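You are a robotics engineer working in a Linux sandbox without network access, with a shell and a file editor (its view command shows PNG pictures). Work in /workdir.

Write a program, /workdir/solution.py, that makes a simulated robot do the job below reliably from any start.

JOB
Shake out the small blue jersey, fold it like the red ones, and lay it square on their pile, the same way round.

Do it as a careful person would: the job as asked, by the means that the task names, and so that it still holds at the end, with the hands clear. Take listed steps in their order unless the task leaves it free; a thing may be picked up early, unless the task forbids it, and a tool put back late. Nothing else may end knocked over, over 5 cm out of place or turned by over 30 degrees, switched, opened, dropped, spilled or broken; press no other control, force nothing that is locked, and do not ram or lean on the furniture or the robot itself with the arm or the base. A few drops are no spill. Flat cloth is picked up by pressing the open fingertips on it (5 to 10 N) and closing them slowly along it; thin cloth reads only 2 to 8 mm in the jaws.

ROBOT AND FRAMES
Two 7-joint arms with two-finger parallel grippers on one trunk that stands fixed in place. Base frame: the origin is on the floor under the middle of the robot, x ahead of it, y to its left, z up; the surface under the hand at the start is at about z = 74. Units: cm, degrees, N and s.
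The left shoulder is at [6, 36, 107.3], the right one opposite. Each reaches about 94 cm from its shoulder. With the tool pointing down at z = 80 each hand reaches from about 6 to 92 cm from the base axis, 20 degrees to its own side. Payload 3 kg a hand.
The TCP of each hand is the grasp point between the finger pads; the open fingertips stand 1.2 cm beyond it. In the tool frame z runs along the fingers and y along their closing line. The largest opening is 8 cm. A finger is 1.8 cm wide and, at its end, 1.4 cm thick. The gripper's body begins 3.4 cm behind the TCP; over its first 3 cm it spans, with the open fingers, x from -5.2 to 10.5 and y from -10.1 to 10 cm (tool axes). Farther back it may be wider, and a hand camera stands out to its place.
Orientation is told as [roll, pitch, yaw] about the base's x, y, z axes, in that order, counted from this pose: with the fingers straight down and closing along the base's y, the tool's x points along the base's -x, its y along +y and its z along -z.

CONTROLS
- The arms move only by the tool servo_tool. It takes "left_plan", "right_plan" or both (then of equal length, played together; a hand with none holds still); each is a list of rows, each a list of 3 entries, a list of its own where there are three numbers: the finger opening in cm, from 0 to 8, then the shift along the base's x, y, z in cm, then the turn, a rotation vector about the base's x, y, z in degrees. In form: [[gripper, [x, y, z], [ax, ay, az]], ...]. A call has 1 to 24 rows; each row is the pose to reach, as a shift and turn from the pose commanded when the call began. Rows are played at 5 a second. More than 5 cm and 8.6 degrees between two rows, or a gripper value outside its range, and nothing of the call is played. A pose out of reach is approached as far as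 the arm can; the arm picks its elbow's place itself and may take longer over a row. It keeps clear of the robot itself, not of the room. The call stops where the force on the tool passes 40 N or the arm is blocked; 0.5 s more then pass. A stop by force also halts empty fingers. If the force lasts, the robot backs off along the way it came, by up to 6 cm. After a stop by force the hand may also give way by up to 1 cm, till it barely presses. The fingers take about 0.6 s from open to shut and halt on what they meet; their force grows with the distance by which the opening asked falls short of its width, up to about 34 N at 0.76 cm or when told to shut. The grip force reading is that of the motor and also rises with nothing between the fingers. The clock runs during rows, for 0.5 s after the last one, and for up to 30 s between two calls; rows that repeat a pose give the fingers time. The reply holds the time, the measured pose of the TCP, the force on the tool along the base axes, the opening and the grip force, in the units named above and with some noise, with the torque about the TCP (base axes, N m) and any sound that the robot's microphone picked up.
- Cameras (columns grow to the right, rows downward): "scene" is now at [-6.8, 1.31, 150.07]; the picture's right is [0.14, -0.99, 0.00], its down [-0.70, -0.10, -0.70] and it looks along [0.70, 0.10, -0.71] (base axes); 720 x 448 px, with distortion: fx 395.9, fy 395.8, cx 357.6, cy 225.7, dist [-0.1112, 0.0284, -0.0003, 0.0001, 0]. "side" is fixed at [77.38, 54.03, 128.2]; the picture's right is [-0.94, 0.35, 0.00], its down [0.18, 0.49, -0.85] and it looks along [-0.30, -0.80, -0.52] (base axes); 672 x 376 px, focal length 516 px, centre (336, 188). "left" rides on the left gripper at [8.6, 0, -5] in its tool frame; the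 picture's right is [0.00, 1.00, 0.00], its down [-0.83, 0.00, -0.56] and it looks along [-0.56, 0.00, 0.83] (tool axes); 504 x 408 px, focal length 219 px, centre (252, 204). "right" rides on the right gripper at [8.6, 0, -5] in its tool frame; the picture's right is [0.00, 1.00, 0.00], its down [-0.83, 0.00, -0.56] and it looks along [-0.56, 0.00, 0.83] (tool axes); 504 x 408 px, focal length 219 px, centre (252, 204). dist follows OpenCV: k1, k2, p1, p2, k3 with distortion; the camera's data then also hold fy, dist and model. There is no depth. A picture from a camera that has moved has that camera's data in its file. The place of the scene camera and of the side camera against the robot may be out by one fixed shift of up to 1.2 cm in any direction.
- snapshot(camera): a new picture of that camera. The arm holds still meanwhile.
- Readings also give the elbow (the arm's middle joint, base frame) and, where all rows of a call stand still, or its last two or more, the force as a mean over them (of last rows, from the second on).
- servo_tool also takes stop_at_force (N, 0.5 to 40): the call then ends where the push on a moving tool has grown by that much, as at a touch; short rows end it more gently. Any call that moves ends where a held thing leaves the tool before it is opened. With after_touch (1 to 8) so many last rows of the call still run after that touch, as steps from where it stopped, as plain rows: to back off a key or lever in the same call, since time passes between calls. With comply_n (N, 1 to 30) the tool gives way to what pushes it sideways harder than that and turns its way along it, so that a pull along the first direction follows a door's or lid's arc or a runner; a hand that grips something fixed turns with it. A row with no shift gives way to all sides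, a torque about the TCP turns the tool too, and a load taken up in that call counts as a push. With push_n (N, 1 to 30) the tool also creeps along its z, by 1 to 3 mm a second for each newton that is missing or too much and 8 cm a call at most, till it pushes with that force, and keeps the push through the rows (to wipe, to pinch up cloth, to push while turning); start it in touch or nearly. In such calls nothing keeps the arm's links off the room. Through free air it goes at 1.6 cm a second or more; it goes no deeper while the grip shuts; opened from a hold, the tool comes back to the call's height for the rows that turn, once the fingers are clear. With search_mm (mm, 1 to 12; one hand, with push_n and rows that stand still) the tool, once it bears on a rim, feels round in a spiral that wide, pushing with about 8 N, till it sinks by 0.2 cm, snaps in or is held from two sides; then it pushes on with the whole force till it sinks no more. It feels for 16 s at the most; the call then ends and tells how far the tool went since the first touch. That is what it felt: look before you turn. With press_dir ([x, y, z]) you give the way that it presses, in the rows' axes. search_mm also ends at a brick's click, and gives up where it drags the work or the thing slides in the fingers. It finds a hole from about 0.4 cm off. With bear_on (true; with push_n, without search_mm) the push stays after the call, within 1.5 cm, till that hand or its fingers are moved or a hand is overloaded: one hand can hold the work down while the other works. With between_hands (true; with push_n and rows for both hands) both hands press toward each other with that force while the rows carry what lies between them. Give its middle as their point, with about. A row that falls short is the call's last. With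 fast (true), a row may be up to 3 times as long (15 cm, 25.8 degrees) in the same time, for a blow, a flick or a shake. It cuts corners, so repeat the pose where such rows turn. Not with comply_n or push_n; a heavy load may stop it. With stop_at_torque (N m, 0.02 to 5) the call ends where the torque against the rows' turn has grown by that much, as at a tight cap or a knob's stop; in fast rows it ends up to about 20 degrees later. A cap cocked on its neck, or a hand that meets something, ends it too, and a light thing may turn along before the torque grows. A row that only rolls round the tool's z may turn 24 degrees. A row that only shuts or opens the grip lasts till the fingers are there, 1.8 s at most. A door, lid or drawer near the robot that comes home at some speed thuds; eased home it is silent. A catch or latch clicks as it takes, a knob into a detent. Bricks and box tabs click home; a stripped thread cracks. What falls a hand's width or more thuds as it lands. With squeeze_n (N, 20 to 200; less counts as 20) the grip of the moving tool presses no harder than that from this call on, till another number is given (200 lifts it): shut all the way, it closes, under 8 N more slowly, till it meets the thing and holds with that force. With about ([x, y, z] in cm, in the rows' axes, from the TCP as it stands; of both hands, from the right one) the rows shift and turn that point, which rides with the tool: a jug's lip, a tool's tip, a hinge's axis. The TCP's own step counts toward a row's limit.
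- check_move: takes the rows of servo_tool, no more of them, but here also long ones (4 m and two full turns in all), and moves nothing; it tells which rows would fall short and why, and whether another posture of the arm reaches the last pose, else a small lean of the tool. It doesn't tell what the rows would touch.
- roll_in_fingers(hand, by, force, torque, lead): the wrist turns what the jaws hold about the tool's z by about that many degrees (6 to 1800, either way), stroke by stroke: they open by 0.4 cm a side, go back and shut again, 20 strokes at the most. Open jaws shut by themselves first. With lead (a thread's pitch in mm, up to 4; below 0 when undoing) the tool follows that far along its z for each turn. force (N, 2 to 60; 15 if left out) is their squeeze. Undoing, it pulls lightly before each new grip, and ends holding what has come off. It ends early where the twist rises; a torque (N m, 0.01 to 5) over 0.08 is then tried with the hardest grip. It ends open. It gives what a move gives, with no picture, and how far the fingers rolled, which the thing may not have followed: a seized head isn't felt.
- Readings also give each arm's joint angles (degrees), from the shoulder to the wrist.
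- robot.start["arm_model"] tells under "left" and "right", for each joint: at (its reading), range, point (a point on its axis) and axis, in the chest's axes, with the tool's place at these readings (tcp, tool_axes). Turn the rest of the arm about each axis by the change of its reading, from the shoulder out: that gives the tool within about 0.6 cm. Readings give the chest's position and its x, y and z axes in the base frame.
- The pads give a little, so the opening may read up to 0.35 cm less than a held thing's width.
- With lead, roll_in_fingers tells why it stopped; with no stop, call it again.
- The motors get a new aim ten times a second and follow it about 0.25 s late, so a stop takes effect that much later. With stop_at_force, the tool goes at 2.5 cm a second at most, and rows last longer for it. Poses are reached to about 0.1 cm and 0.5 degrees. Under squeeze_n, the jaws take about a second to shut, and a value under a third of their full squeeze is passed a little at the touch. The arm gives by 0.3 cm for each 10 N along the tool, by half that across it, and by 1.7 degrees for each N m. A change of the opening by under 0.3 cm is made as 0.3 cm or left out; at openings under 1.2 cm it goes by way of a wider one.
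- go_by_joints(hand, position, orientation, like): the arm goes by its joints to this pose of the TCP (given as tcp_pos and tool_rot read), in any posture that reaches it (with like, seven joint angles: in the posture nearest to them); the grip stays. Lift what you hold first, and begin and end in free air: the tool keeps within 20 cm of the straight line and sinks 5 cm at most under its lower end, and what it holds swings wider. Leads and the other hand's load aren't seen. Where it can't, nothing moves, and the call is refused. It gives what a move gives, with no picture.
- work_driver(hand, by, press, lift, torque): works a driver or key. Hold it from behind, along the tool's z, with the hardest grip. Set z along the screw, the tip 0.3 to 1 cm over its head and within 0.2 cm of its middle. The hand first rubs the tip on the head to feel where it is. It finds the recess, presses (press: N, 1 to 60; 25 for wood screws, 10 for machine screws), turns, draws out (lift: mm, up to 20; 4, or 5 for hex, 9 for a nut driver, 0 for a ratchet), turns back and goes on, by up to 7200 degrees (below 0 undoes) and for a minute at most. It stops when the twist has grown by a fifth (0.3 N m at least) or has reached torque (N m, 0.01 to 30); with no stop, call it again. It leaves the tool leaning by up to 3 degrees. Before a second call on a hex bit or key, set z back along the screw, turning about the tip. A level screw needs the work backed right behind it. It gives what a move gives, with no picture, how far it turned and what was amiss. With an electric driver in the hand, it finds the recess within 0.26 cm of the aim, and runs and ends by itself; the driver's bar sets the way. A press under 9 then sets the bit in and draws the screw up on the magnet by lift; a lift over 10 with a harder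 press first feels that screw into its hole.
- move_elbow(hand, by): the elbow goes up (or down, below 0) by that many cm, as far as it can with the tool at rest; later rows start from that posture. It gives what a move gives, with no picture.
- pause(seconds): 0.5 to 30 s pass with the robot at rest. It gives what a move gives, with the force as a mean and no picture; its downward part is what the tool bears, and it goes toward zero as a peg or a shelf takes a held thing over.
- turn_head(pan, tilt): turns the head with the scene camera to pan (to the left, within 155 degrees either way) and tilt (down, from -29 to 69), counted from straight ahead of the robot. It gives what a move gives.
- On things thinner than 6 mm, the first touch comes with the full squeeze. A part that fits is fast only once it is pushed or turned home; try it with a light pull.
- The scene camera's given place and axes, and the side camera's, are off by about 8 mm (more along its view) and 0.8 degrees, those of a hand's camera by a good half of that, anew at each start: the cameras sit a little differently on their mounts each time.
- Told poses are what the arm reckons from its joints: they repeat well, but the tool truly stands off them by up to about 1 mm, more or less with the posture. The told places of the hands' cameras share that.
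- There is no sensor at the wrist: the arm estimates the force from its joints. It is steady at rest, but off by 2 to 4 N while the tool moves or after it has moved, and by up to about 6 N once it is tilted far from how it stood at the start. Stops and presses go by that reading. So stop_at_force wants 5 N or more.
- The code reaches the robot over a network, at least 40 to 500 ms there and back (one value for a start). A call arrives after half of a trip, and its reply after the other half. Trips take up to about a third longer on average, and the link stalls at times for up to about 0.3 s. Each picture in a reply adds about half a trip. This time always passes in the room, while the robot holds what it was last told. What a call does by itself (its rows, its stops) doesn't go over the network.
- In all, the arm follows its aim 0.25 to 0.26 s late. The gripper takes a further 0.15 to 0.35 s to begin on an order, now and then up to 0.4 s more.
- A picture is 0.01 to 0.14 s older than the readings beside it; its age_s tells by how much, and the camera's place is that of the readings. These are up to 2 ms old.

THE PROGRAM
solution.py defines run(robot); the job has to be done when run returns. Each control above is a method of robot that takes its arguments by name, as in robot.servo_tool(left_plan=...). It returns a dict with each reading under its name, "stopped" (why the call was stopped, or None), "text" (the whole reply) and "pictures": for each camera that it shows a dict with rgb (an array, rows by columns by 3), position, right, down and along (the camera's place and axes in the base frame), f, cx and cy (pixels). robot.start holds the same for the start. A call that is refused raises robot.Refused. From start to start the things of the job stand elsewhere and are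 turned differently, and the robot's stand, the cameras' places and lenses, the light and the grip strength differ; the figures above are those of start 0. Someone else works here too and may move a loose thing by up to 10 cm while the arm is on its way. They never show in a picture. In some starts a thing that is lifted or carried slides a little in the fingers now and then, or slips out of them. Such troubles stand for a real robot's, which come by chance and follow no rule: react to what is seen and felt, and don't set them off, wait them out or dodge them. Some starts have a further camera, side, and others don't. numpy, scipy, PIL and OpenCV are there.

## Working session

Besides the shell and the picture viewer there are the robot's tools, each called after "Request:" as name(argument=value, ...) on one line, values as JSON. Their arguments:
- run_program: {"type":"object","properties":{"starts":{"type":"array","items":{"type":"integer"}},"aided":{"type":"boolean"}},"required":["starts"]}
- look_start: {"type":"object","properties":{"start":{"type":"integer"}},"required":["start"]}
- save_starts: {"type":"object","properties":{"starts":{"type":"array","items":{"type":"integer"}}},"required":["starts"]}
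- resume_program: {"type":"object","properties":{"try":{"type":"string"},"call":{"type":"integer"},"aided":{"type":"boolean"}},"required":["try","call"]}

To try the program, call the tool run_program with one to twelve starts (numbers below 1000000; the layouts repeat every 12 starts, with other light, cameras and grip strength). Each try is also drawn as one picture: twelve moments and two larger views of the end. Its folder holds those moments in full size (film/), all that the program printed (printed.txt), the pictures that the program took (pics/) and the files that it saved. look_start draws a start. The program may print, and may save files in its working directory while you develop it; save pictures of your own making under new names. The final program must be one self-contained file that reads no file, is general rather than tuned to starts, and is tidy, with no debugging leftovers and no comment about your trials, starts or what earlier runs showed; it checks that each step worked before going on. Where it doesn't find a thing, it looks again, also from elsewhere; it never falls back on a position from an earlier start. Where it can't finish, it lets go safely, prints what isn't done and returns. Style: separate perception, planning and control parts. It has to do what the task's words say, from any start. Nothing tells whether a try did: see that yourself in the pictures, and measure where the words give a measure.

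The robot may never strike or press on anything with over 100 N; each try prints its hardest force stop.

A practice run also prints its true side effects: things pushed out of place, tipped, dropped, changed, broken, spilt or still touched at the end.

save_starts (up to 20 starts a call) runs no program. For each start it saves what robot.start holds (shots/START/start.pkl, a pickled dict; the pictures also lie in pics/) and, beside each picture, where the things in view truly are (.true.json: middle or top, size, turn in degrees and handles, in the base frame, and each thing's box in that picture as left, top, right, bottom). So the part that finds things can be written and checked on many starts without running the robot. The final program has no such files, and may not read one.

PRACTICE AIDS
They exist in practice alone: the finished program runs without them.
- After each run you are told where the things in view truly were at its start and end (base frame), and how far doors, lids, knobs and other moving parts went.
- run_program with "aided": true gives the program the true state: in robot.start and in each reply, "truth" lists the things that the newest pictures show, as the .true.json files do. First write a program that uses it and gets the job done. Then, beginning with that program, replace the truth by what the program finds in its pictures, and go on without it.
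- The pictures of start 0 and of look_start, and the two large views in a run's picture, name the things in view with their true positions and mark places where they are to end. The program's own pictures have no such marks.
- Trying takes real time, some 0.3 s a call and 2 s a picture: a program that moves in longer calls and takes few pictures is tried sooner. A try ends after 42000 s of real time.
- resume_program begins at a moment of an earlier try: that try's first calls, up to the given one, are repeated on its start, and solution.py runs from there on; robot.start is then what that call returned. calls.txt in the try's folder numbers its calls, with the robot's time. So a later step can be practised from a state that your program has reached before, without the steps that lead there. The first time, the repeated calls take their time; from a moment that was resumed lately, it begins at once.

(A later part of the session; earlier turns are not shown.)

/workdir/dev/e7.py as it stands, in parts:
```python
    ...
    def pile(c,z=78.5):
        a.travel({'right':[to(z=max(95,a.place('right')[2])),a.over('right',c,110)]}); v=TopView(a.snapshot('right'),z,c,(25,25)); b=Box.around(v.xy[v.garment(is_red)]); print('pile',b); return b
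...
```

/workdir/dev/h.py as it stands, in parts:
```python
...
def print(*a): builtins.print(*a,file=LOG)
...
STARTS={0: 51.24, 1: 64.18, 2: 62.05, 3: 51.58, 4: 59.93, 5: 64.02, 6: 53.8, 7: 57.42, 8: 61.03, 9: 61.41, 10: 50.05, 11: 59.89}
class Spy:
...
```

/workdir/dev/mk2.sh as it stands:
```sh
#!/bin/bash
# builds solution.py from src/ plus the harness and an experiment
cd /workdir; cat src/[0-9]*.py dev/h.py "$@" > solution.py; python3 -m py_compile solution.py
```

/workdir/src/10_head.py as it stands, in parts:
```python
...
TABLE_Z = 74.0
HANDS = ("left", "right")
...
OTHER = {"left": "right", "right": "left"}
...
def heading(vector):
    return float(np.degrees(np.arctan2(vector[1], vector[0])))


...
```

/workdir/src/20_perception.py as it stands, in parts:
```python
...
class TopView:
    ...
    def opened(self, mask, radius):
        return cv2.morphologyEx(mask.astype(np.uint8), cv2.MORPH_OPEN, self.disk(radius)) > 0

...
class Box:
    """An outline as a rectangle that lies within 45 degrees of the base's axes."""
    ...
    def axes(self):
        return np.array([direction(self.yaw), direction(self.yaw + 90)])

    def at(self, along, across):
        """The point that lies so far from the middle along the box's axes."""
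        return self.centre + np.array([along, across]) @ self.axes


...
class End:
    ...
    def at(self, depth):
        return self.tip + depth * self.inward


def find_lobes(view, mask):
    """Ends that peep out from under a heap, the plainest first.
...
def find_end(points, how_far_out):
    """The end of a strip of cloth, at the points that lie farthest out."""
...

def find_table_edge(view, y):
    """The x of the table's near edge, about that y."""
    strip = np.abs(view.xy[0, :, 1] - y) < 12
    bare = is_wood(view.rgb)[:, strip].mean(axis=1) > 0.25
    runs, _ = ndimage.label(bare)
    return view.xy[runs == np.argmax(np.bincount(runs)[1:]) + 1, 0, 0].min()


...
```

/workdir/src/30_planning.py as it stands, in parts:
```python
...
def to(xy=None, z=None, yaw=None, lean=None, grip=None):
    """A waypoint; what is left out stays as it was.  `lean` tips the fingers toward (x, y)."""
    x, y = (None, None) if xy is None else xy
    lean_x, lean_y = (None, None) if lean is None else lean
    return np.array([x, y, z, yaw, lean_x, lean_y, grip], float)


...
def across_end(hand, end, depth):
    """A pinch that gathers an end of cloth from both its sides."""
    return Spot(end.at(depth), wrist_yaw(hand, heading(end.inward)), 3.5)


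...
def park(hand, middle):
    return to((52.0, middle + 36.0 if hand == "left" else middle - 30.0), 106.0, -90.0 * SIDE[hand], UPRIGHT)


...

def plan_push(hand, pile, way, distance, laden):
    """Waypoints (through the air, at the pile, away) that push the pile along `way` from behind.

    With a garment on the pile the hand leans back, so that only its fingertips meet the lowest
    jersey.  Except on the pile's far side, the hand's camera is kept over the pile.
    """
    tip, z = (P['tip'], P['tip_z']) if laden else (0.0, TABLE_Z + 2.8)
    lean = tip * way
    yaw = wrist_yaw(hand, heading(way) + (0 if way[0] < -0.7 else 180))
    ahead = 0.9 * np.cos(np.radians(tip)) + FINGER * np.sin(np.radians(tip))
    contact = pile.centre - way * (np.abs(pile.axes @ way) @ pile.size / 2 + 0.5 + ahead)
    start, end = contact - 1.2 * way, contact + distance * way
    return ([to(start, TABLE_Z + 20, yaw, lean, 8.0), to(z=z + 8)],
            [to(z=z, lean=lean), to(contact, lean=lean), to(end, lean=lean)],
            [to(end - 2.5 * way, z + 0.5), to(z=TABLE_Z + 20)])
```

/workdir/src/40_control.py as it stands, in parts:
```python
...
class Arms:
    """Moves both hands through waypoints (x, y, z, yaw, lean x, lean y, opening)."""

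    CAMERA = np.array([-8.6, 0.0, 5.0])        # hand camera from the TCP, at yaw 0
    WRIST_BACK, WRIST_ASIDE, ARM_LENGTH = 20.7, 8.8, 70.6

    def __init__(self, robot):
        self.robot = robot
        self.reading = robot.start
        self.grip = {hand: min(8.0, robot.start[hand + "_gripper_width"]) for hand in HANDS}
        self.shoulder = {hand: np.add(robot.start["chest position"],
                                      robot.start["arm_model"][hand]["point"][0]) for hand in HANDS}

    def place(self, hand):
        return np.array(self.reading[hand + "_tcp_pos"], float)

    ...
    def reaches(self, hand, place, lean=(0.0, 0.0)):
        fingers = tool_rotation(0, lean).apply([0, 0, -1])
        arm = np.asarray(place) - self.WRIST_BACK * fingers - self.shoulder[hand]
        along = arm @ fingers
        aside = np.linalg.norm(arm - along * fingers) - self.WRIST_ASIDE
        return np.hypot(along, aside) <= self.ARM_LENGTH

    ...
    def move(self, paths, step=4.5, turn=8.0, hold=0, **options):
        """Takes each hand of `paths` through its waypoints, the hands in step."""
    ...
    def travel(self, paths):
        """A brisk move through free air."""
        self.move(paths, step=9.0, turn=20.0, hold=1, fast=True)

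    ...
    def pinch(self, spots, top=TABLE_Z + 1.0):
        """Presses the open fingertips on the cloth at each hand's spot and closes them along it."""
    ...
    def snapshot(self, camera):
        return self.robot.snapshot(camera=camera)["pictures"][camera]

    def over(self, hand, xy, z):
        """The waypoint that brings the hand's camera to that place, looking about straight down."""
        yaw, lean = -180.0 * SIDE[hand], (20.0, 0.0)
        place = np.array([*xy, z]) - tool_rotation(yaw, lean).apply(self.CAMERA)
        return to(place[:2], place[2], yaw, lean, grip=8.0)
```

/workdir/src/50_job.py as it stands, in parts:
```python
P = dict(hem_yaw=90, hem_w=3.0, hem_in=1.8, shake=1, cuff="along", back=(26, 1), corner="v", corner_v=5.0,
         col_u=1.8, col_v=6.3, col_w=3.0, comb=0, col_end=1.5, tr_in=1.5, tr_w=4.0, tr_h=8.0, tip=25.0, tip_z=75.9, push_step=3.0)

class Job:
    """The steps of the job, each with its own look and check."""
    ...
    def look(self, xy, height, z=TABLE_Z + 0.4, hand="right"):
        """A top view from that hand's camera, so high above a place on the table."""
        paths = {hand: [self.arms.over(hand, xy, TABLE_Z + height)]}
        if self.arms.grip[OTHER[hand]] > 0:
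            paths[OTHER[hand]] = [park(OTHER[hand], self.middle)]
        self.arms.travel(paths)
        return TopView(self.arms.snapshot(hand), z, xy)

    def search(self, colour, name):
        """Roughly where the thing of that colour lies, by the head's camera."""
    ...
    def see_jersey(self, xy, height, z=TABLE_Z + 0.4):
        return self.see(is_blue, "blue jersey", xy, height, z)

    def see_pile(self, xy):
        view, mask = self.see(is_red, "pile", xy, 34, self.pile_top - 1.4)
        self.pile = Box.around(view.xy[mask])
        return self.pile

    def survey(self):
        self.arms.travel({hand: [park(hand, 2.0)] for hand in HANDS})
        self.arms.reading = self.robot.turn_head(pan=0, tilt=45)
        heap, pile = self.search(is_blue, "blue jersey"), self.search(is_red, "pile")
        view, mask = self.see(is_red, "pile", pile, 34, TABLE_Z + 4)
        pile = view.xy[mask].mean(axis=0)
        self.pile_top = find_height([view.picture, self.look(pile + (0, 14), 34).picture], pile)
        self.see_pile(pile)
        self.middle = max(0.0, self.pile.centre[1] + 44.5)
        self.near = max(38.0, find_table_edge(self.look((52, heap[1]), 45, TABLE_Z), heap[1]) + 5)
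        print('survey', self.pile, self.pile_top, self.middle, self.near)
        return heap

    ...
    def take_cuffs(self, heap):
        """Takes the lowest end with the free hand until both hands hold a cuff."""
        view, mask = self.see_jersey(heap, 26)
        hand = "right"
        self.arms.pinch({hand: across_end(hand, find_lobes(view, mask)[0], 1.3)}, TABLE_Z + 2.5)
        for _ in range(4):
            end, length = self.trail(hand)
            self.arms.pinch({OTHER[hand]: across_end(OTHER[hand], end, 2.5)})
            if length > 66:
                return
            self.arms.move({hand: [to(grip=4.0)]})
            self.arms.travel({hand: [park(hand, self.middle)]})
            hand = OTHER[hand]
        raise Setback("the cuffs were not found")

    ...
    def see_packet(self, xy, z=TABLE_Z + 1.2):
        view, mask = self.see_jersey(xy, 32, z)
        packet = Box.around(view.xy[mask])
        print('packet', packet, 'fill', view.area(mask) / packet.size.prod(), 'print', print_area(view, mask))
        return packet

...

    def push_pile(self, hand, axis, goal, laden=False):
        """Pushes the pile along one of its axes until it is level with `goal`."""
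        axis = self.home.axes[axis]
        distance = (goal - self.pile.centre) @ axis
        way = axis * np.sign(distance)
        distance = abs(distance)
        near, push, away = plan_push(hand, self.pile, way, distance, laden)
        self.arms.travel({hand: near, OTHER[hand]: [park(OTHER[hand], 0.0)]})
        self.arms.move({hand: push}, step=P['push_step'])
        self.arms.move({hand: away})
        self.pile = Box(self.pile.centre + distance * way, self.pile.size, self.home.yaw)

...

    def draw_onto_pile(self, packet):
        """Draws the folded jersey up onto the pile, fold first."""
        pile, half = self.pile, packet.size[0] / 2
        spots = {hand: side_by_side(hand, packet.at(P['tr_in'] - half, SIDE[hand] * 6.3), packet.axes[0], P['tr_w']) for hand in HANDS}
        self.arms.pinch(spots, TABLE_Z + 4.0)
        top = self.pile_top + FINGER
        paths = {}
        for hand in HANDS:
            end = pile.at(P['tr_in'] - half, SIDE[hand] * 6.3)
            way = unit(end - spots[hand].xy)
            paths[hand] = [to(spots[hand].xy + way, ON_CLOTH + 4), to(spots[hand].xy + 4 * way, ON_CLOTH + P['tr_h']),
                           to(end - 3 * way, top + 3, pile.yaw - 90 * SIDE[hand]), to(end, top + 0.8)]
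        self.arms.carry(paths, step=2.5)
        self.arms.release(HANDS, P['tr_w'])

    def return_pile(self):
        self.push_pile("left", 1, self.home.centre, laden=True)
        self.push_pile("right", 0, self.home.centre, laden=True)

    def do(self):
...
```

```bash
cd /workdir; grep -h "^survey" runs/011_start*/log.txt | cut -c1-150; for s in 0 3 4 5 8; do echo "== $s"; grep -v "jersey {" runs/011_start$s/log.txt | grep -v "^  File\|^    \|snap" | sed 's/ F\[[^]]*\] w[0-9.]* g[0-9.]*//g' | cut -c1-290 | tail -9; done
```

```text
survey Box(centre=array([ 67.8, -40.5]), size=array([17.9, 17.6]), yaw=0.8069247007369995) 78.60000000000007 4.018637499761901 38.0
survey Box(centre=array([ 62.4, -35.8]), size=array([17.8, 17.6]), yaw=0.8184510469436646) 78.40000000000006 8.676861255875217 38.0
survey Box(centre=array([ 67. , -40.4]), size=array([17.8, 17.6]), yaw=0.8303187489509583) 79.00000000000007 4.103584638939552 38.0
survey Box(centre=array([ 72.1, -50.5]), size=array([17.8, 17.6]), yaw=0.0) 78.40000000000006 0.0 38.0000000000003
survey Box(centre=array([ 67.3, -50.7]), size=array([17.8, 17.6]), yaw=0.7440621256828308) 77.40000000000005 0.0 38.0
survey Box(centre=array([ 67.4, -40.6]), size=array([17.8, 17.6]), yaw=0.0) 77.60000000000005 3.8655783202232925 38.0
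survey Box(centre=array([ 72.4, -40.8]), size=array([17.8, 17.6]), yaw=0.0) 78.00000000000006 3.736775987151276 38.400000000000304
survey Box(centre=array([ 71.9, -50.8]), size=array([17.6, 17.4]), yaw=0.7848125696182251) 78.20000000000006 0.0 38.0
survey Box(centre=array([ 67.9, -36. ]), size=array([17.6, 17.6]), yaw=0.0) 78.80000000000007 8.50534434032383 38.0
survey Box(centre=array([ 67.8, -40.2]), size=array([17.6, 17.4]), yaw=0.7538511157035828) 79.40000000000008 4.289721926815652 38.0
survey Box(centre=array([ 67.8, -50.7]), size=array([17.8, 17.5]), yaw=0.8069325089454651) 78.80000000000007 0.0 38.0
survey Box(centre=array([ 62.1, -35.8]), size=array([17.7, 17.4]), yaw=0.7638939023017883) 78.80000000000007 8.714000441224123 38.0
== 0
  #29 t=49.6 r=147 n=2 L [ 54.2 -24.5  84.1] [   0.   25. -179.] J[ 45.  52.  12.  78. -45.  43. -96.] E[ 26.  14. 120.] 
Traceback (most recent call last):
<run_path>.Setback: the left hand fell short of [ 54. -25.  94.]

During handling of the above exception, another exception occurred:

Traceback (most recent call last):
<run_path>.Setback: the left hand fell short of [ 54. -25.  92.]

== 3
pile ('right', 1, array([ 50.5, -29.2])) Box(centre=array([ 49.3, -29.4]), size=array([17.9, 17.7]), yaw=6.009006977081299)
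  #25 t=42.1 r=123 n=12 L [ 36.5 -29.6  84.8] [  -0.   25. -179.] J[ 55.  45.  17.  89. -50.  49. -78.] E[ 20.  12. 124.] R [ 52.1 -30.  106. ] [ 0. -0. 90.] J[ 15. -13.  -8. 135.  -2.  58. -81.] E[  7. -37. 140.] 
  #26 t=44.6 r=131 n=10 L [ 46.  -29.6  77. ] [   0.   25. -179.] J[ 51.  60.  14.  74. -51.  44. -85.] E[ 24.  10. 116.] stopped in row 9 (left hand): the force on the tool passed its limit at 40 N (the readings are from after the stop); the commanded pose is now the mea
SETBACK stopped in row 9 (left hand): the force on the tool passed its limit at 40 N (the readings are from after the stop); the commanded pose is now the measured one
  #28 t=46.8 r=138 n=4 L [ 45.9 -29.6  90.7] [   0.   25. -179.] J[ 49.  46.  19.  79. -46.  53. -91.] E[ 23.  13. 123.] 
  #29 t=47.8 r=141 n=9 L [ 45.9 -29.6  90.7] [   0.   25. -179.] J[ 49.  46.  19.  79. -46.  53. -91.] E[ 23.  13. 123.] R [ 52.1 -30.  106. ] [ 0. -0. 90.] J[ 15. -13.  -8. 135.  -2.  58. -81.] E[  7. -37. 140.] 
Traceback (most recent call last):
<run_path>.Setback: the right hand fell short of [ 43. -29. 100.]

== 4
  #28 t=45.2 r=131 n=4 L [ 52.6 -30.2  85.7] [   8.   31. -178.] J[ 47.  55.  14.  73. -55.  39. -87.] E[ 25.  12. 119.] 
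Traceback (most recent call last):
<run_path>.Setback: stopped in row 10 (left hand): the force on the tool passed its limit at 63 N (the readings are from after the stop); the commanded pose is now the measured one

During handling of the above exception, another exception occurred:

Traceback (most recent call last):
<run_path>.Setback: the left hand fell short of [ 53. -30.  92.]

== 5
  #47 t=87.2 r=242 n=2 L [ 41.7 -18.8  92. ] [   6.   12. -154.] J[ 40.  27.  20. 108. -30.  42. -76.] E[ 20.  20. 132.] 
  #48 t=89.5 r=247 n=8 L [ 52.   36.1 105.9] [  0.  -0. -90.] J[  4. -14.  -4. 136.  -1.  58. -89.] E[  6.  37. 140.] R [ 43.7 -39.  100.3] [   0.   20. -180.] J[  62.  -82.  -68.  161.  -81.   75. -134.] E[ -2. -67. 115.] 
pile ('left', 0, array([ 71.9, -50.8]), True) Box(centre=array([ 50.1, -39. ]), size=array([17.7, 17.3]), yaw=3.1798267364501953)
  #50 t=92.3 r=253 n=8 L [ 52.   36.  106.1] [ -0.   0. -90.] J[  4. -14.  -4. 136.  -1.  58. -89.] E[  6.  36. 140.] R [ 49.8 -27.1  83.9] [-0. 18. 90.] J[ 118.  -51. -103.  138.  -77.   71.  -22.] E[ 25. -55. 126.] 
  #51 t=95.6 r=262 n=9 R [ 50.2 -40.3  75.9] [-0. 18. 90.] J[ 110.  -52. -118.  138.  -91.   60.  -30.] E[ 22. -59. 124.] 
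  #52 t=97.5 r=266 n=5 R [ 50.  -37.9  94. ] [-0. 18. 90.] J[ 88. -44. -82. 142. -66.  72. -42.] E[ 13. -57. 131.] 
  #53 t=99.4 r=271 n=6 L [ 52.1  36.  106. ] [  0.   0. -90.] J[  4. -14.  -4. 136.  -1.  58. -89.] E[  6.  36. 140.] R [ 43.9 -51.1 100.3] [  -0.   20. -180.] J[  48.  -79.  -72.  156.  -78.   69. -154.] E[ -9. -64. 116.] 
pile ('right', 1, array([ 71.9, -50.8]), True) Box(centre=array([ 50.4, -50.4]), size=array([17.6, 17.4]), yaw=0.0)
home Box(centre=array([ 71.9, -50.8]), size=array([17.6, 17.4]), yaw=0.7848275303840637)
== 8
  #47 t=76.3 r=224 n=2 L [ 42.2 -11.   92.1] [   9.   14. -148.] J[ 31.  18.  24. 123. -37.  36. -68.] E[ 19.  25. 135.] 
  #48 t=78.3 r=228 n=7 L [ 52.1  36.1 105.9] [ -0.   0. -90.] J[  4. -14.  -3. 136.  -1.  58. -89.] E[  6.  36. 140.] R [ 43.7 -33.9 100.4] [  -0.   20. -180.] J[ 148.   42. -136.  165.   47.   35. -209.] E[ -5. -22. 135.] 
pile ('left', 0, array([ 67.8, -50.7]), True) Box(centre=array([ 50. , -33.9]), size=array([17.8, 17.4]), yaw=4.830414772033691)
  #50 t=80.7 r=233 n=8 L [ 52.   35.9 106. ] [  0.   0. -90.] J[  4. -14.  -3. 136.  -1.  58. -89.] E[  6.  36. 140.] R [ 49.8 -21.7  83.9] [-0. 25. 91.] J[105.  64. -74. 134.  52.  54. -99.] E[  6.  -6. 119.] 
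  #51 t=85.1 r=245 n=19 R [ 50.1 -39.9  76. ] [-0. 25. 91.] J[  81.   67.  -60.  138.   70.   35. -126.] E[ 18.  -7. 116.] 
  #52 t=86.7 r=249 n=5 R [ 50.  -37.4  94. ] [-0. 25. 91.] J[ 101.   62.  -92.  144.   48.   54. -120.] E[  9.  -7. 122.] 
  #53 t=88.6 r=253 n=6 L [ 52.  36. 106.] [  0.   0. -90.] J[  4. -14.  -3. 136.  -1.  58. -89.] E[  6.  36. 140.] R [ 44.5 -49.7  99.9] [  0.  18. 172.] J[ 146.   26. -164.  162.   23.   27. -209.] E[  2. -30. 139.] 
pile ('right', 1, array([ 67.8, -50.7]), True) Box(centre=array([ 50.7, -49.9]), size=array([17.8, 17.4]), yaw=2.3215246200561523)
home Box(centre=array([ 67.8, -50.7]), size=array([17.8, 17.5]), yaw=0.8069325089454651)
```

```bash
cd /workdir; for s in 1 9 7 11 6 2; do echo "== $s"; grep -v "jersey {" runs/011_start$s/log.txt | grep -v "^  File\|^    \|snap" | sed 's/ F\[[^]]*\] w[0-9.]* g[0-9.]*//g; s/ r=[0-9]*//; s/L \[ 5[12][^R]*R/R/; s/R \[ 5[12][. 0-9]* -\(30\|29\).*//; s/size=array([^)]*), //; s/array//g' | cut -c1-150 | awk '/^survey/{f=1} f' | grep "pile\|slant\|SETB\| 7[567]\.[0-9 ]*\]\| 8[34]\.[0-9 ]*\]" | head -${n:-17}; done
```

```text
== 1
  #15 t=18.0 n=17 R [ 62.6 -47.2  84.8] [ -0.   0. -89.] J[ 14.  27. -25. 121.  20.  36.  65.] E[ 27. -34. 132.] 
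  #16 t=20.8 n=11 R [ 62.2 -25.6  76.8] [  0.  -0. -89.] J[ 31.  36. -18. 120.  24.  27.  83.] E[ 29. -26. 128.] 
pile ('right', 1, ([ 50.5, -15.6])) Box(centre=([ 61. , -15.7]), yaw=5.332159519195557)
  #20 t=28.1 n=6 R [ 73.2 -15.6  84.7] [   0.    0. -179.] J[  25.   43.   -9.   90.    8.   48. -169.] E[ 31. -26. 125.] 
  #21 t=30.3 n=8 R [ 61.5 -15.7  76.8] [   0.    0. -179.] J[  28.   37.   -7.  116.    9.   27. -167.] E[ 29. -25. 128.] 
pile ('right', 0, ([ 50.5, -15.6])) Box(centre=([ 51.3, -15.5]), yaw=0.0)
  #25 t=36.1 n=10 L [ 39.1 -15.6  83.9] [  -0.   25. -179.] J[ 38.  31.  22. 116. -62.  37. -71.] E[ 22.  19. 130.] 
  #26 t=38.5 n=8 L [ 51.2 -15.4  75.9] [   0.   25. -180.] J[ 35.  49.  16.  98. -67.  32. -78.] E[ 29.  18. 122.] 
pile ('left', 0, ([ 62.4, -35.8]), True) Box(centre=([ 61.2, -15. ]), yaw=3.052881956100464)
  #30 t=44.9 n=8 R [61.  -2.9 83.8] [ 0. 25. 91.] J[ 44.  42.  -9.  92. -16.  62. -45.] E[ 27. -18. 126.] 
  #31 t=47.7 n=11 R [ 61.2 -24.9  75.9] [-0. 25. 91.] J[ 33.  39. -17. 116. -22.  36. -53.] E[ 29. -24. 127.] 
pile ('right', 1, ([ 62.4, -35.8]), True) Box(centre=([ 61.8, -35. ]), yaw=0.0)
  #35 t=55.4 n=17 R [ 61.9 -46.5  84.8] [ -0.   0. -89.] J[ 22.  28. -33. 122.  25.  36.  62.] E[ 27. -32. 132.] 
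  #36 t=58.2 n=11 R [ 61.7 -25.7  76.8] [ -0.  -0. -89.] J[ 38.  38. -25. 120.  32.  29.  78.] E[ 28. -23. 128.] 
pile ('right', 1, ([ 50.5, -15.6])) Box(centre=([ 60.7, -15.8]), yaw=3.7152886390686035)
  #40 t=65.5 n=6 R [ 72.7 -15.6  84.8] [   0.   -0. -179.] J[  27.   42.  -12.   91.   11.   48. -170.] E[ 31. -25. 125.] 
  #41 t=67.7 n=8 R [ 61.2 -15.8  76.8] [  -0.    0. -179.] J[  32.   37.  -11.  117.   14.   27. -170.] E[ 28. -24. 128.] 
== 9
  #15 t=17.9 n=6 R [ 73.4 -36.8  84.8] [  -0.    0. -180.] J[  17.   40.  -20.   98.   18.   46. -192.] E[ 32. -31. 127.] 
  #16 t=20.3 n=9 R [ 60.7 -31.5  76.8] [   0.    0. -180.] J[  25.   34.  -18.  124.   23.   25. -192.] E[ 29. -28. 129.] 
slant 5.375628783983732 Box(centre=([ 50.1, -32.9]), yaw=0.7345237135887146)
  #20 t=27.9 n=17 R [ 50.1 -44.2  84.8] [ -0.   0. -89.] J[-20.   9.   9. 147.  -3.  24.  81.] E[ 19. -39. 137.] 
  #21 t=30.1 n=8 R [ 50.  -32.2  76.8] [  0.  -0. -90.] J[ -3.  22.   5. 146. -11.  12. 103.] E[ 26. -36. 133.] 
pile ('right', 1, ([ 50.5, -22.1])) Box(centre=([ 49.4, -22.2]), yaw=4.830419540405273)
  #25 t=38.6 n=11 L [ 36.9 -22.4  84. ] [  -0.   25. -180.] J[ 45.  38.  22. 105. -58.  43. -73.] E[ 22.  16. 128.] 
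  #26 t=41.1 n=9 L [ 50.6 -22.2  75.9] [  -0.   25. -180.] J[ 41.  56.  17.  85. -60.  39. -83.] E[ 28.  14. 118.] 
pile ('left', 0, ([ 62. , -35.8]), True) Box(centre=([ 60.2, -21.8]), yaw=4.236390113830566)
  #30 t=49.1 n=8 R [60.  -9.6 83.9] [-0. 25. 91.] J[ 42.  35. -12. 105. -18.  55. -47.] E[ 26. -21. 129.] 
  #31 t=51.6 n=9 R [ 60.3 -24.7  75.9] [-0. 25. 91.] J[ 34.  38. -17. 118. -23.  36. -52.] E[ 29. -24. 127.] 
pile ('right', 1, ([ 62. , -35.8]), True) Box(centre=([ 60.7, -34.9]), yaw=2.231175661087036)
  #35 t=59.4 n=17 R [ 60.8 -46.4  84.9] [  0.   0. -89.] J[ 19.  25. -29. 125.  21.  35.  64.] E[ 26. -33. 133.] 
  #36 t=61.8 n=9 R [ 60.6 -32.3  76.8] [  0.  -0. -89.] J[ 28.  34. -21. 125.  28.  25.  74.] E[ 29. -27. 129.] 
  #37 t=64.2 n=5 R [ 60.7 -34.8  94. ] [  0.  -0. -89.] J[ 35.  12. -34. 127.   9.  44.  84.] E[ 20. -32. 137.] 
pile ('right', 1, ([ 50.5, -22.1])) Box(centre=([ 60.1, -22.4]), yaw=6.088526725769043)
  #40 t=70.7 n=6 R [ 72.3 -22.2  84.8] [   0.    0. -179.] J[  32.   41.  -23.   97.   20.   47. -181.] E[ 30. -25. 126.] 
== 7
  #15 t=16.3 n=6 R [ 79.2 -42.4  84.8] [  -0.   -0. -179.] J[   5.   49.  -13.   78.   12.   54. -192.] E[ 35. -35. 122.] 
  #16 t=19.2 n=11 R [ 60.7 -30.7  76.8] [   0.    0. -179.] J[  18.   32.  -11.  125.   14.   23. -185.] E[ 29. -30. 130.] 
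slant 12.116373810593453 Box(centre=([ 50.8, -36.8]), yaw=10.573527336120605)
  #20 t=26.8 n=17 R [ 51.  -49.6  84.8] [  0.  -0. -89.] J[-30.  12.  12. 143.  -6.  25.  77.] E[ 19. -42. 137.] 
  #21 t=31.2 n=19 R [ 50.7 -31.7  76.8] [  0.  -0. -89.] J[ -4.  23.   7. 145. -14.  13. 105.] E[ 26. -36. 133.] 
pile ('right', 1, ([ 50.5, -20. ])) Box(centre=([ 50.5, -21.1]), yaw=6.546297550201416)
  #25 t=39.8 n=11 L [ 37.8 -21.3  83.8] [  -0.   25. -179.] J[ 46.  36.  19. 107. -57.  41. -73.] E[ 21.  16. 128.] 
  #26 t=44.2 n=19 L [ 56.  -21.   75.9] [   0.   25. -179.] J[ 40.  59.  14.  79. -55.  38. -90.] E[ 29.  14. 117.] 
pile ('left', 0, ([ 67.8, -40.3]), True) Box(centre=([ 66.4, -21. ]), yaw=5.630682468414307)
  #30 t=50.8 n=8 R [66.3 -8.5 83.9] [ 0. 25. 91.] J[ 42.  45. -16.  88. -12.  61. -54.] E[ 28. -19. 124.] 
  #31 t=55.5 n=20 R [ 66.6 -29.   75.9] [-0. 25. 91.] J[ 30.  44. -20. 107. -17.  38. -62.] E[ 31. -24. 124.] 
pile ('right', 1, ([ 67.8, -40.3]), True) Box(centre=([ 66.8, -38.6]), yaw=2.2906036376953125)
  #35 t=63.5 n=17 R [ 66.9 -50.1  84.8] [ -0.   0. -89.] J[ 22.  38. -37. 109.  32.  44.  56.] E[ 31. -31. 128.] 
  #36 t=68.1 n=20 R [ 66.7 -30.   76.8] [  0.  -0. -89.] J[ 36.  44. -30. 110.  37.  35.  71.] E[ 30. -23. 125.] 
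  #37 t=69.7 n=5 R [ 66.7 -32.6  94. ] [  0.   0. -89.] J[ 44.  26. -44. 113.  23.  50.  77.] E[ 24. -27. 133.] 
pile ('right', 1, ([ 50.5, -20. ])) Box(centre=([ 65.6, -19.8]), yaw=6.170178413391113)
  #40 t=75.6 n=6 R [ 78.  -19.6  84.8] [  -0.   -0. -180.] J[  20.   50.  -10.   77.   10.   54. -173.] E[ 34. -27. 122.] 
== 11
  #15 t=23.2 n=17 R [ 72.2 -61.9  84.8] [  0.   0. -90.] J[ 13.  56. -46.  85.  44.  59.  46.] E[ 36. -35. 120.] 
  #16 t=28.1 n=20 R [ 72.2 -42.3  76.9] [  0.   0. -90.] J[ 30.  56. -41.  95.  48.  47.  58.] E[ 35. -26. 120.] 
pile ('right', 1, ([ 50.5, -32.1])) Box(centre=([ 71.2, -32. ]), yaw=3.366457462310791)
  #20 t=37.0 n=6 R [ 83.2 -32.1  84.8] [   0.   -0. -180.] J[  11.   59.  -13.   61.   12.   62. -182.] E[ 37. -32. 117.] 
  #21 t=42.0 n=21 R [ 61.3 -31.9  76.8] [   0.    0. -180.] J[  17.   33.  -11.  124.   15.   24. -186.] E[ 29. -31. 129.] 
pile ('right', 0, ([ 50.5, -32.1])) Box(centre=([ 50.8, -32. ]), yaw=-0.7538528442382812)
  #25 t=50.9 n=11 L [ 38.7 -32.1  84.8] [   0.   25. -180.] J[  87.   52.  -25.   83.   -7.   41. -102.] E[ 11.   7. 121.] 
SETBACK the left hand cannot reach [ 61. -32.  77.]
pile ('left', 0, ([ 72.2, -50.5]), True) Box(centre=([ 50.8, -32. ]), yaw=0.0)
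  #30 t=58.6 n=8 R [ 50.8 -20.2  84.8] [ 0. 25. 90.] J[  8.  17.  17. 133. -38.  49. -35.] E[ 22. -31. 135.] 
  #31 t=63.4 n=20 R [ 50.9 -39.9  76.8] [ 0. 25. 90.] J[ -2.  24.   0. 139. -60.  29. -37.] E[ 26. -37. 133.] 
pile ('right', 1, ([ 72.2, -50.5]), True) Box(centre=([ 51.1, -50. ]), yaw=0.0)
  #35 t=72.5 n=17 R [ 51.1 -61.3  84.8] [  0.   0. -90.] J[  1.  20. -29. 134.  19.  30.  48.] E[ 23. -40. 135.] 
  #36 t=77.2 n=19 R [ 51.1 -42.2  76.8] [  0.  -0. -90.] J[ 16.  25. -18. 142.  30.  15.  61.] E[ 26. -33. 133.] 
pile ('right', 1, ([ 50.5, -32.1])) Box(centre=([ 50.5, -32.3]), yaw=2.009542226791382)
  #40 t=85.5 n=5 R [ 38.7 -32.3  84.8] [  0.  -0. 180.] J[  75.  -21.  -81.  165.  -50.   27. -139.] E[ 11. -48. 137.] 
  #41 t=88.0 n=8 R [ 39.9 -32.3  76.8] [  0.   0. 180.] J[ 126.  -25. -136.  156.  -74.   18. -120.] E[ 22. -48. 133.] 
== 6
  #15 t=16.9 n=17 R [ 68.  -47.3  84.7] [  0.  -0. -89.] J[ 24.  38. -36. 108.  32.  44.  59.] E[ 31. -30. 128.] 
  #16 t=19.3 n=9 R [ 67.8 -33.4  76.8] [  0.  -0. -89.] J[ 32.  45. -30. 108.  37.  36.  68.] E[ 31. -25. 124.] 
pile ('right', 1, ([ 50.5, -23.5])) Box(centre=([ 66.7, -23.6]), yaw=5.477370738983154)
  #20 t=26.5 n=6 R [ 78.9 -23.3  84.7] [   0.    0. -179.] J[  17.   50.  -10.   77.    9.   54. -176.] E[ 34. -29. 121.] 
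  #21 t=29.8 n=10 R [ 61.4 -23.7  76.8] [  -0.   -0. -179.] J[  22.   34.   -8.  121.   12.   25. -177.] E[ 29. -28. 129.] 
pile ('right', 0, ([ 50.5, -23.5])) Box(centre=([ 51.5, -23.6]), yaw=0.8550967574119568)
  #25 t=37.3 n=11 L [ 39.6 -23.8  84.2] [   0.   25. -179.] J[ 47.  40.  19. 100. -55.  43. -76.] E[ 22.  15. 127.] 
  #26 t=39.9 n=10 L [ 57.  -23.6  76.3] [  -0.   25. -179.] J[ 41.  64.  16.  70. -53.  42. -95.] E[ 29.  13. 114.] 
SETBACK the left hand fell short of [ 54. -24.  94.]
== 2
  #15 t=22.0 n=17 R [ 67.5 -62.2  84.8] [  0.  -0. -90.] J[ 16.  49. -47.  97.  44.  53.  42.] E[ 34. -34. 124.] 
  #16 t=25.0 n=11 R [ 67.2 -42.5  76.8] [  0.  -0. -90.] J[ 34.  50. -41. 108.  49.  41.  53.] E[ 33. -25. 123.] 
pile ('right', 1, ([ 50.5, -32.5])) Box(centre=([ 66.4, -32.3]), yaw=5.332164764404297)
  #20 t=33.1 n=6 R [ 78.5 -32.1  84.7] [   0.   -0. -179.] J[  18.   49.  -20.   81.   18.   53. -187.] E[ 34. -30. 122.] 
  #21 t=35.8 n=10 R [ 61.5 -32.4  76.8] [  -0.    0. -179.] J[  22.   34.  -16.  123.   23.   25. -193.] E[ 29. -29. 129.] 
pile ('right', 0, ([ 50.5, -32.5])) Box(centre=([ 51.1, -32. ]), yaw=1.7357112169265747)
SETBACK the left hand fell short of [ 39. -32.  84.]
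pile ('left', 0, ([ 67.3, -50.7]), True) Box(centre=([ 51.1, -31.9]), yaw=1.5275239944458008)
  #30 t=48.6 n=8 R [ 50.9 -20.1  84.3] [-0. 25. 91.] J[ 16.  17.   9. 133. -36.  47. -37.] E[ 22. -30. 135.] 
  #31 t=51.6 n=11 R [ 51.3 -40.3  76.3] [ 0. 25. 91.] J[  5.  25.  -7. 138. -57.  26. -39.] E[ 27. -35. 132.] 
pile ('right', 1, ([ 67.3, -50.7]), True) Box(centre=([ 51.6, -50.2]), yaw=0.7538512945175171)
  #35 t=60.0 n=17 R [ 51.9 -61.6  84.8] [  0.  -0. -90.] J[  2.  21. -30. 132.  20.  31.  46.] E[ 24. -39. 134.] 
  #36 t=62.8 n=10 R [ 51.5 -42.6  76.9] [ -0.  -0. -90.] J[ 16.  26. -19. 142.  30.  16.  59.] E[ 27. -33. 132.] 
pile ('right', 1, ([ 50.5, -32.5])) Box(centre=([ 50.9, -32.5]), yaw=3.918248176574707)
  #40 t=71.2 n=6 R [ 63.  -32.4  84.8] [   0.    0. -179.] J[ 126.  -44. -121.  119.  -53.   48. -143.] E[ 26. -52. 127.] 
  #41 t=73.0 n=5 R [ 61.3 -32.3  76.8] [  -0.    0. -179.] J[ 132.  -50. -131.  120.  -61.   41. -138.] E[ 29. -52. 124.] 
pile ('right', 0, ([ 50.5, -32.5])) Box(centre=([ 50.8, -32.5]), yaw=3.865460157394409)
```

```bash
cd /workdir
python3 - <<'EOF'
p='src/30_planning.py'; s=open(p).read()
s=s.replace("def plan_push(hand, pile, way, distance, laden):","def plan_push(hand, pile, way, distance, laden, twist=0.0):")
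s=s.replace("(P['tip'], P['tip_z']) if laden","(25.0, TABLE_Z + 1.9) if laden")
s=s.replace("heading(way) + (0 if way[0] < -0.7 else 180))","heading(way) + twist + (0 if way[0] < -0.7 else 180))")
s=s.replace('''pile.size / 2 + 0.5 + ahead)
    start, end = contact - 1.2 * way,''','''pile.size / 2 + ahead - 0.2)
    start, end = contact - 2.0 * way,''')
s=s.replace("[to(start, TABLE_Z + 20, yaw","[to(start, TABLE_Z + 18, yaw").replace("to(z=TABLE_Z + 20)])","to(z=TABLE_Z + 15)])")
open(p,'w').write(s)

p='src/40_control.py'; s=open(p).read()
s=s.replace('''        return to(place[:2], place[2], yaw, lean, grip=8.0)''','''        aside = place[1] - self.shoulder[hand][1]
        place[0] = max(place[0], self.shoulder[hand][0] + np.sqrt(max(0.0, self.NEAREST ** 2 - aside ** 2)))
        return to(place[:2], place[2], yaw, lean, grip=8.0)''')
s=s.replace("    WRIST_BACK, WRIST_ASIDE","    NEAREST = 46.0                             # nearer to its shoulder, a looking arm folds up\n    WRIST_BACK, WRIST_ASIDE")
open(p,'w').write(s)

p='src/20_perception.py'; s=open(p).read()
s=s.replace('''def find_table_edge(''','''def find_slender_end(view, mask):
    """The end of the longest narrow strip that lies off the rest of the cloth, or None."""
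    bulk = view.opened(mask, 4.5)
    if not bulk.any():
        return None
    away = ndimage.distance_transform_edt(~bulk) * view.CELL
    return find_end(view.xy[mask], away[mask]) if away[mask].max() > 7 else None


def find_table_edge(''')
open(p,'w').write(s)

p='src/50_job.py'; s=open(p).read()
s=s.replace("self.look(pile + (0, 14), 34)","self.look(pile + (8, 11), 34)")
s=s.replace(", tip=25.0, tip_z=75.9, push_step=3.0)",")")
s=s.replace('''        view, mask = self.see_jersey(heap, 26)
        hand = "right"
        self.arms.pinch({hand: across_end(hand, find_lobes(view, mask)[0], 1.3)}, TABLE_Z + 2.5)
''','''        view, mask = self.see_jersey(heap, 26)
        end, depth = find_slender_end(view, mask), 2.5
        if end is None:
            end, depth = find_lobes(view, mask)[0], 1.3
        hand = "right" if self.arms.reaches("right", [*end.tip, TABLE_Z], 15 * end.inward) else "left"
        print('first', hand, end, depth)
        self.arms.pinch({hand: across_end(hand, end, depth)}, TABLE_Z + 2.5)
''')
i=s.index('    def push_pile'); j=s.index('    def draw_onto_pile')
s=s[:i]+'''    def push_pile(self, hand, axis, goal, laden=False, twist=0.0):
        """Pushes the pile along one of its axes until it is level with `goal`."""
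        axis = self.home.axes[axis]
        distance = (goal - self.pile.centre) @ axis
        way, distance = axis * np.sign(distance), abs(distance)
        near, push, away = plan_push(hand, self.pile, way, distance, laden, twist)
        self.arms.travel({hand: near, OTHER[hand]: [park(OTHER[hand], self.middle)]})
        self.arms.move({hand: push}, step=2.5)
        self.arms.move({hand: away})
        self.pile = Box(self.pile.centre + distance * way, self.pile.size, self.home.yaw)

    def fetch_pile(self, packet):
        """Brings the pile to where both hands reach it, just before the folded jersey."""
        self.home = self.see_pile(self.pile.centre)
        apart = (packet.size + self.pile.size) / 2 + 4
        dock = packet.at(-apart[0], 0)
        self.push_pile("right", 1, packet.at(0, -apart[1]))
        skew = self.see_pile(self.pile.centre).yaw - self.home.yaw
        self.push_pile("right", 0, dock)
        self.push_pile("right", 1, dock, twist=packet.yaw - self.home.yaw - skew)
        self.see_pile(self.pile.centre)
        print('dock', dock, self.pile, skew)

'''+s[j:]
s=s.replace('''        self.push_pile("left", 1, self.home.centre, laden=True)
        self.push_pile("right", 0, self.home.centre, laden=True)
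''','''        self.push_pile("left", 0, self.home.centre, laden=True)
        self.push_pile("right", 1, self.home.centre, laden=True)
''')
open(p,'w').write(s)
EOF
cat > dev/e10.py <<'EOF'
COL=dict(A=dict(col_u=1.8,col_w=3.0,comb=0),B=dict(col_u=1.2,col_w=2.0,comb=1),C=dict(col_u=0.4,col_w=3.0,comb=0))
TR=dict(a=dict(tr_in=1.5,tr_w=4.0,tr_h=8.0),b=dict(tr_in=0.8,tr_w=5.0,tr_h=7.0),c=dict(tr_in=2.5,tr_w=4.0,tr_h=10.0))
V={0:(90,'along',(26,1),'v','A','a'),1:(45,'across',(26,1),'d','B','b'),2:(90,'along',(24,4),'u','C','c'),3:(45,'along',(26,1),'v','B','a'),
4:(90,'across',(24,4),'d','A','b'),5:(90,'along',(26,1),'u','B','c'),6:(45,'along',(24,4),'v','C','b'),7:(90,'across',(26,1),'v','C','a'),
8:(90,'along',(26,1),'d','A','c'),9:(45,'across',(24,4),'u','A','a'),10:(90,'along',(24,4),'d','B','a'),11:(45,'along',(26,1),'u','C','b')}
def run(robot):
    import traceback
    k=min(STARTS,key=lambda i:abs(STARTS[i]-robot.start['left_tcp_pos'][0])); robot=Spy(robot); robot.joints=True
    v=V[k]; P.update(hem_yaw=v[0],cuff=v[1],back=v[2],corner=v[3],**COL[v[4]],**TR[v[5]]); print(v)
    j=Job(robot); a=j.arms
    cam='side' if 'side' in robot.start['pictures'] else 'scene'
    carry=a.carry
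    def c2(paths,**o):
        try: carry(paths,**o)
        finally:
            if j.snap: a.snapshot(cam)
    a.carry=c2; j.snap=True
    def stage(f,*x):
        print('STAGE',f.__name__); return f(*x)
    try:
        heap=stage(j.survey)
        for attempt in range(3):
            try:
                stage(j.take_cuffs,heap); stage(j.shake_out); stage(j.lay_flat); stage(j.fold_sleeves)
                break
            except Setback as e:
                print('SETBACK',e)
                if robot.t>120: raise
                a.move({h:[to(grip=4.0)] for h in HANDS}); a.move({h:[to(z=max(a.place(h)[2],95))] for h in HANDS})
                a.travel({h:[park(h,j.middle)] for h in HANDS}); heap=j.search(is_blue,'blue')
        stage(j.fold_hem_corners); stage(j.fold_in_half)
        packet=j.see_packet(j.body.at(0.75*j.body.length,0)); a.snapshot(cam)
        stage(j.fetch_pile,packet)
        stage(j.draw_onto_pile,j.see_packet(packet.centre))
        j.see_packet(j.pile.centre,j.pile_top+1.2); a.snapshot(cam)
        stage(j.return_pile)
        j.see_packet(j.pile.centre,j.pile_top+1.2); print('home',j.home)
        a.travel({h:[park(h,0.0)] for h in HANDS})
    except Exception:
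        print(traceback.format_exc())
EOF
dev/mk2.sh dev/e10.py; python3 - <<'EOF'
exec(open('/workdir/dev/u.py').read())
print(open('/workdir/dev/u.py').read())
EOF
ls keep/009/0; sed -n '/def fold_sleeves/,/def fold_hem/p' src/50_job.py | head -5
```

```text
import sys,os,glob,json,importlib.util,types
import numpy as np, cv2
sys.path.insert(0,'/workdir/dev')
from vis import load
from sheet import sheet
S=types.ModuleType('S'); sys.modules['S']=S
exec(compile(''.join(open(f).read() for f in sorted(glob.glob('/workdir/src/[0-9]*.py'))),'S','exec'),S.__dict__)
np.set_printoptions(precision=1,suppress=True,linewidth=200)
def draw(v,mask=None,pts=(),lines=(),k=2,grid=5):
    im=np.clip(v.rgb*1.35,0,255).astype(np.uint8)[::-1,::-1,::-1]; im=cv2.resize(im,None,fx=k,fy=k,interpolation=cv2.INTER_CUBIC)
    x1,y1=v.xy[-1,-1]
    px=lambda p:(int(round(((y1-p[1])/v.CELL+.5)*k)),int(round(((x1-p[0])/v.CELL+.5)*k)))
    if mask is not None:
        m=cv2.resize(mask[::-1,::-1].astype(np.uint8),None,fx=k,fy=k,interpolation=cv2.INTER_NEAREST)
        cv2.drawContours(im,cv2.findContours(m,cv2.RETR_LIST,cv2.CHAIN_APPROX_NONE)[0],-1,(0,255,0),1)
    x0,y0=v.xy[0,0]
    if grid:
        for gx in range(int(np.ceil(x0/grid))*grid,int(x1)+1,grid):
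            for gy in range(int(np.ceil(y0/grid))*grid,int(y1)+1,grid): cv2.circle(im,px((gx,gy)),1,(255,255,255),-1)
            if gx%10==0: cv2.putText(im,str(gx),(0,px((gx,0))[1]+4),0,0.4,(255,255,255),1)
        for gy in range(int(np.ceil(y0/10))*10,int(y1)+1,10): cv2.putText(im,str(gy),(px((0,gy))[0]-8,im.shape[0]-3),0,0.4,(255,255,255),1)
    for i,p in enumerate(pts): cv2.circle(im,px(p),4,[(0,0,255),(0,255,255),(255,0,255),(255,255,0)][i%4],1+(i==0))
    for a,b in lines: cv2.line(im,px(a),px(b),(0,255,255),1)
    return im
def boxlines(b):
    c=[b.at(sx*b.size[0]/2,sy*b.size[1]/2) for sx,sy in((1,1),(1,-1),(-1,-1),(-1,1))]; return [(c[i],c[(i+1)%4]) for i in range(4)]

003_scene.json
003_scene.png
005_right.json
005_right.png
008_right.json
008_right.png
010_right.json
010_right.png
    def fold_sleeves(self):
        """Spreads both sleeves, then folds each over the back together with its side of the body."""
        view, mask = self.see_jersey((self.near + 25, self.middle), 45)
        points = view.xy[mask]
        body = self.body = Body.find(points)
```

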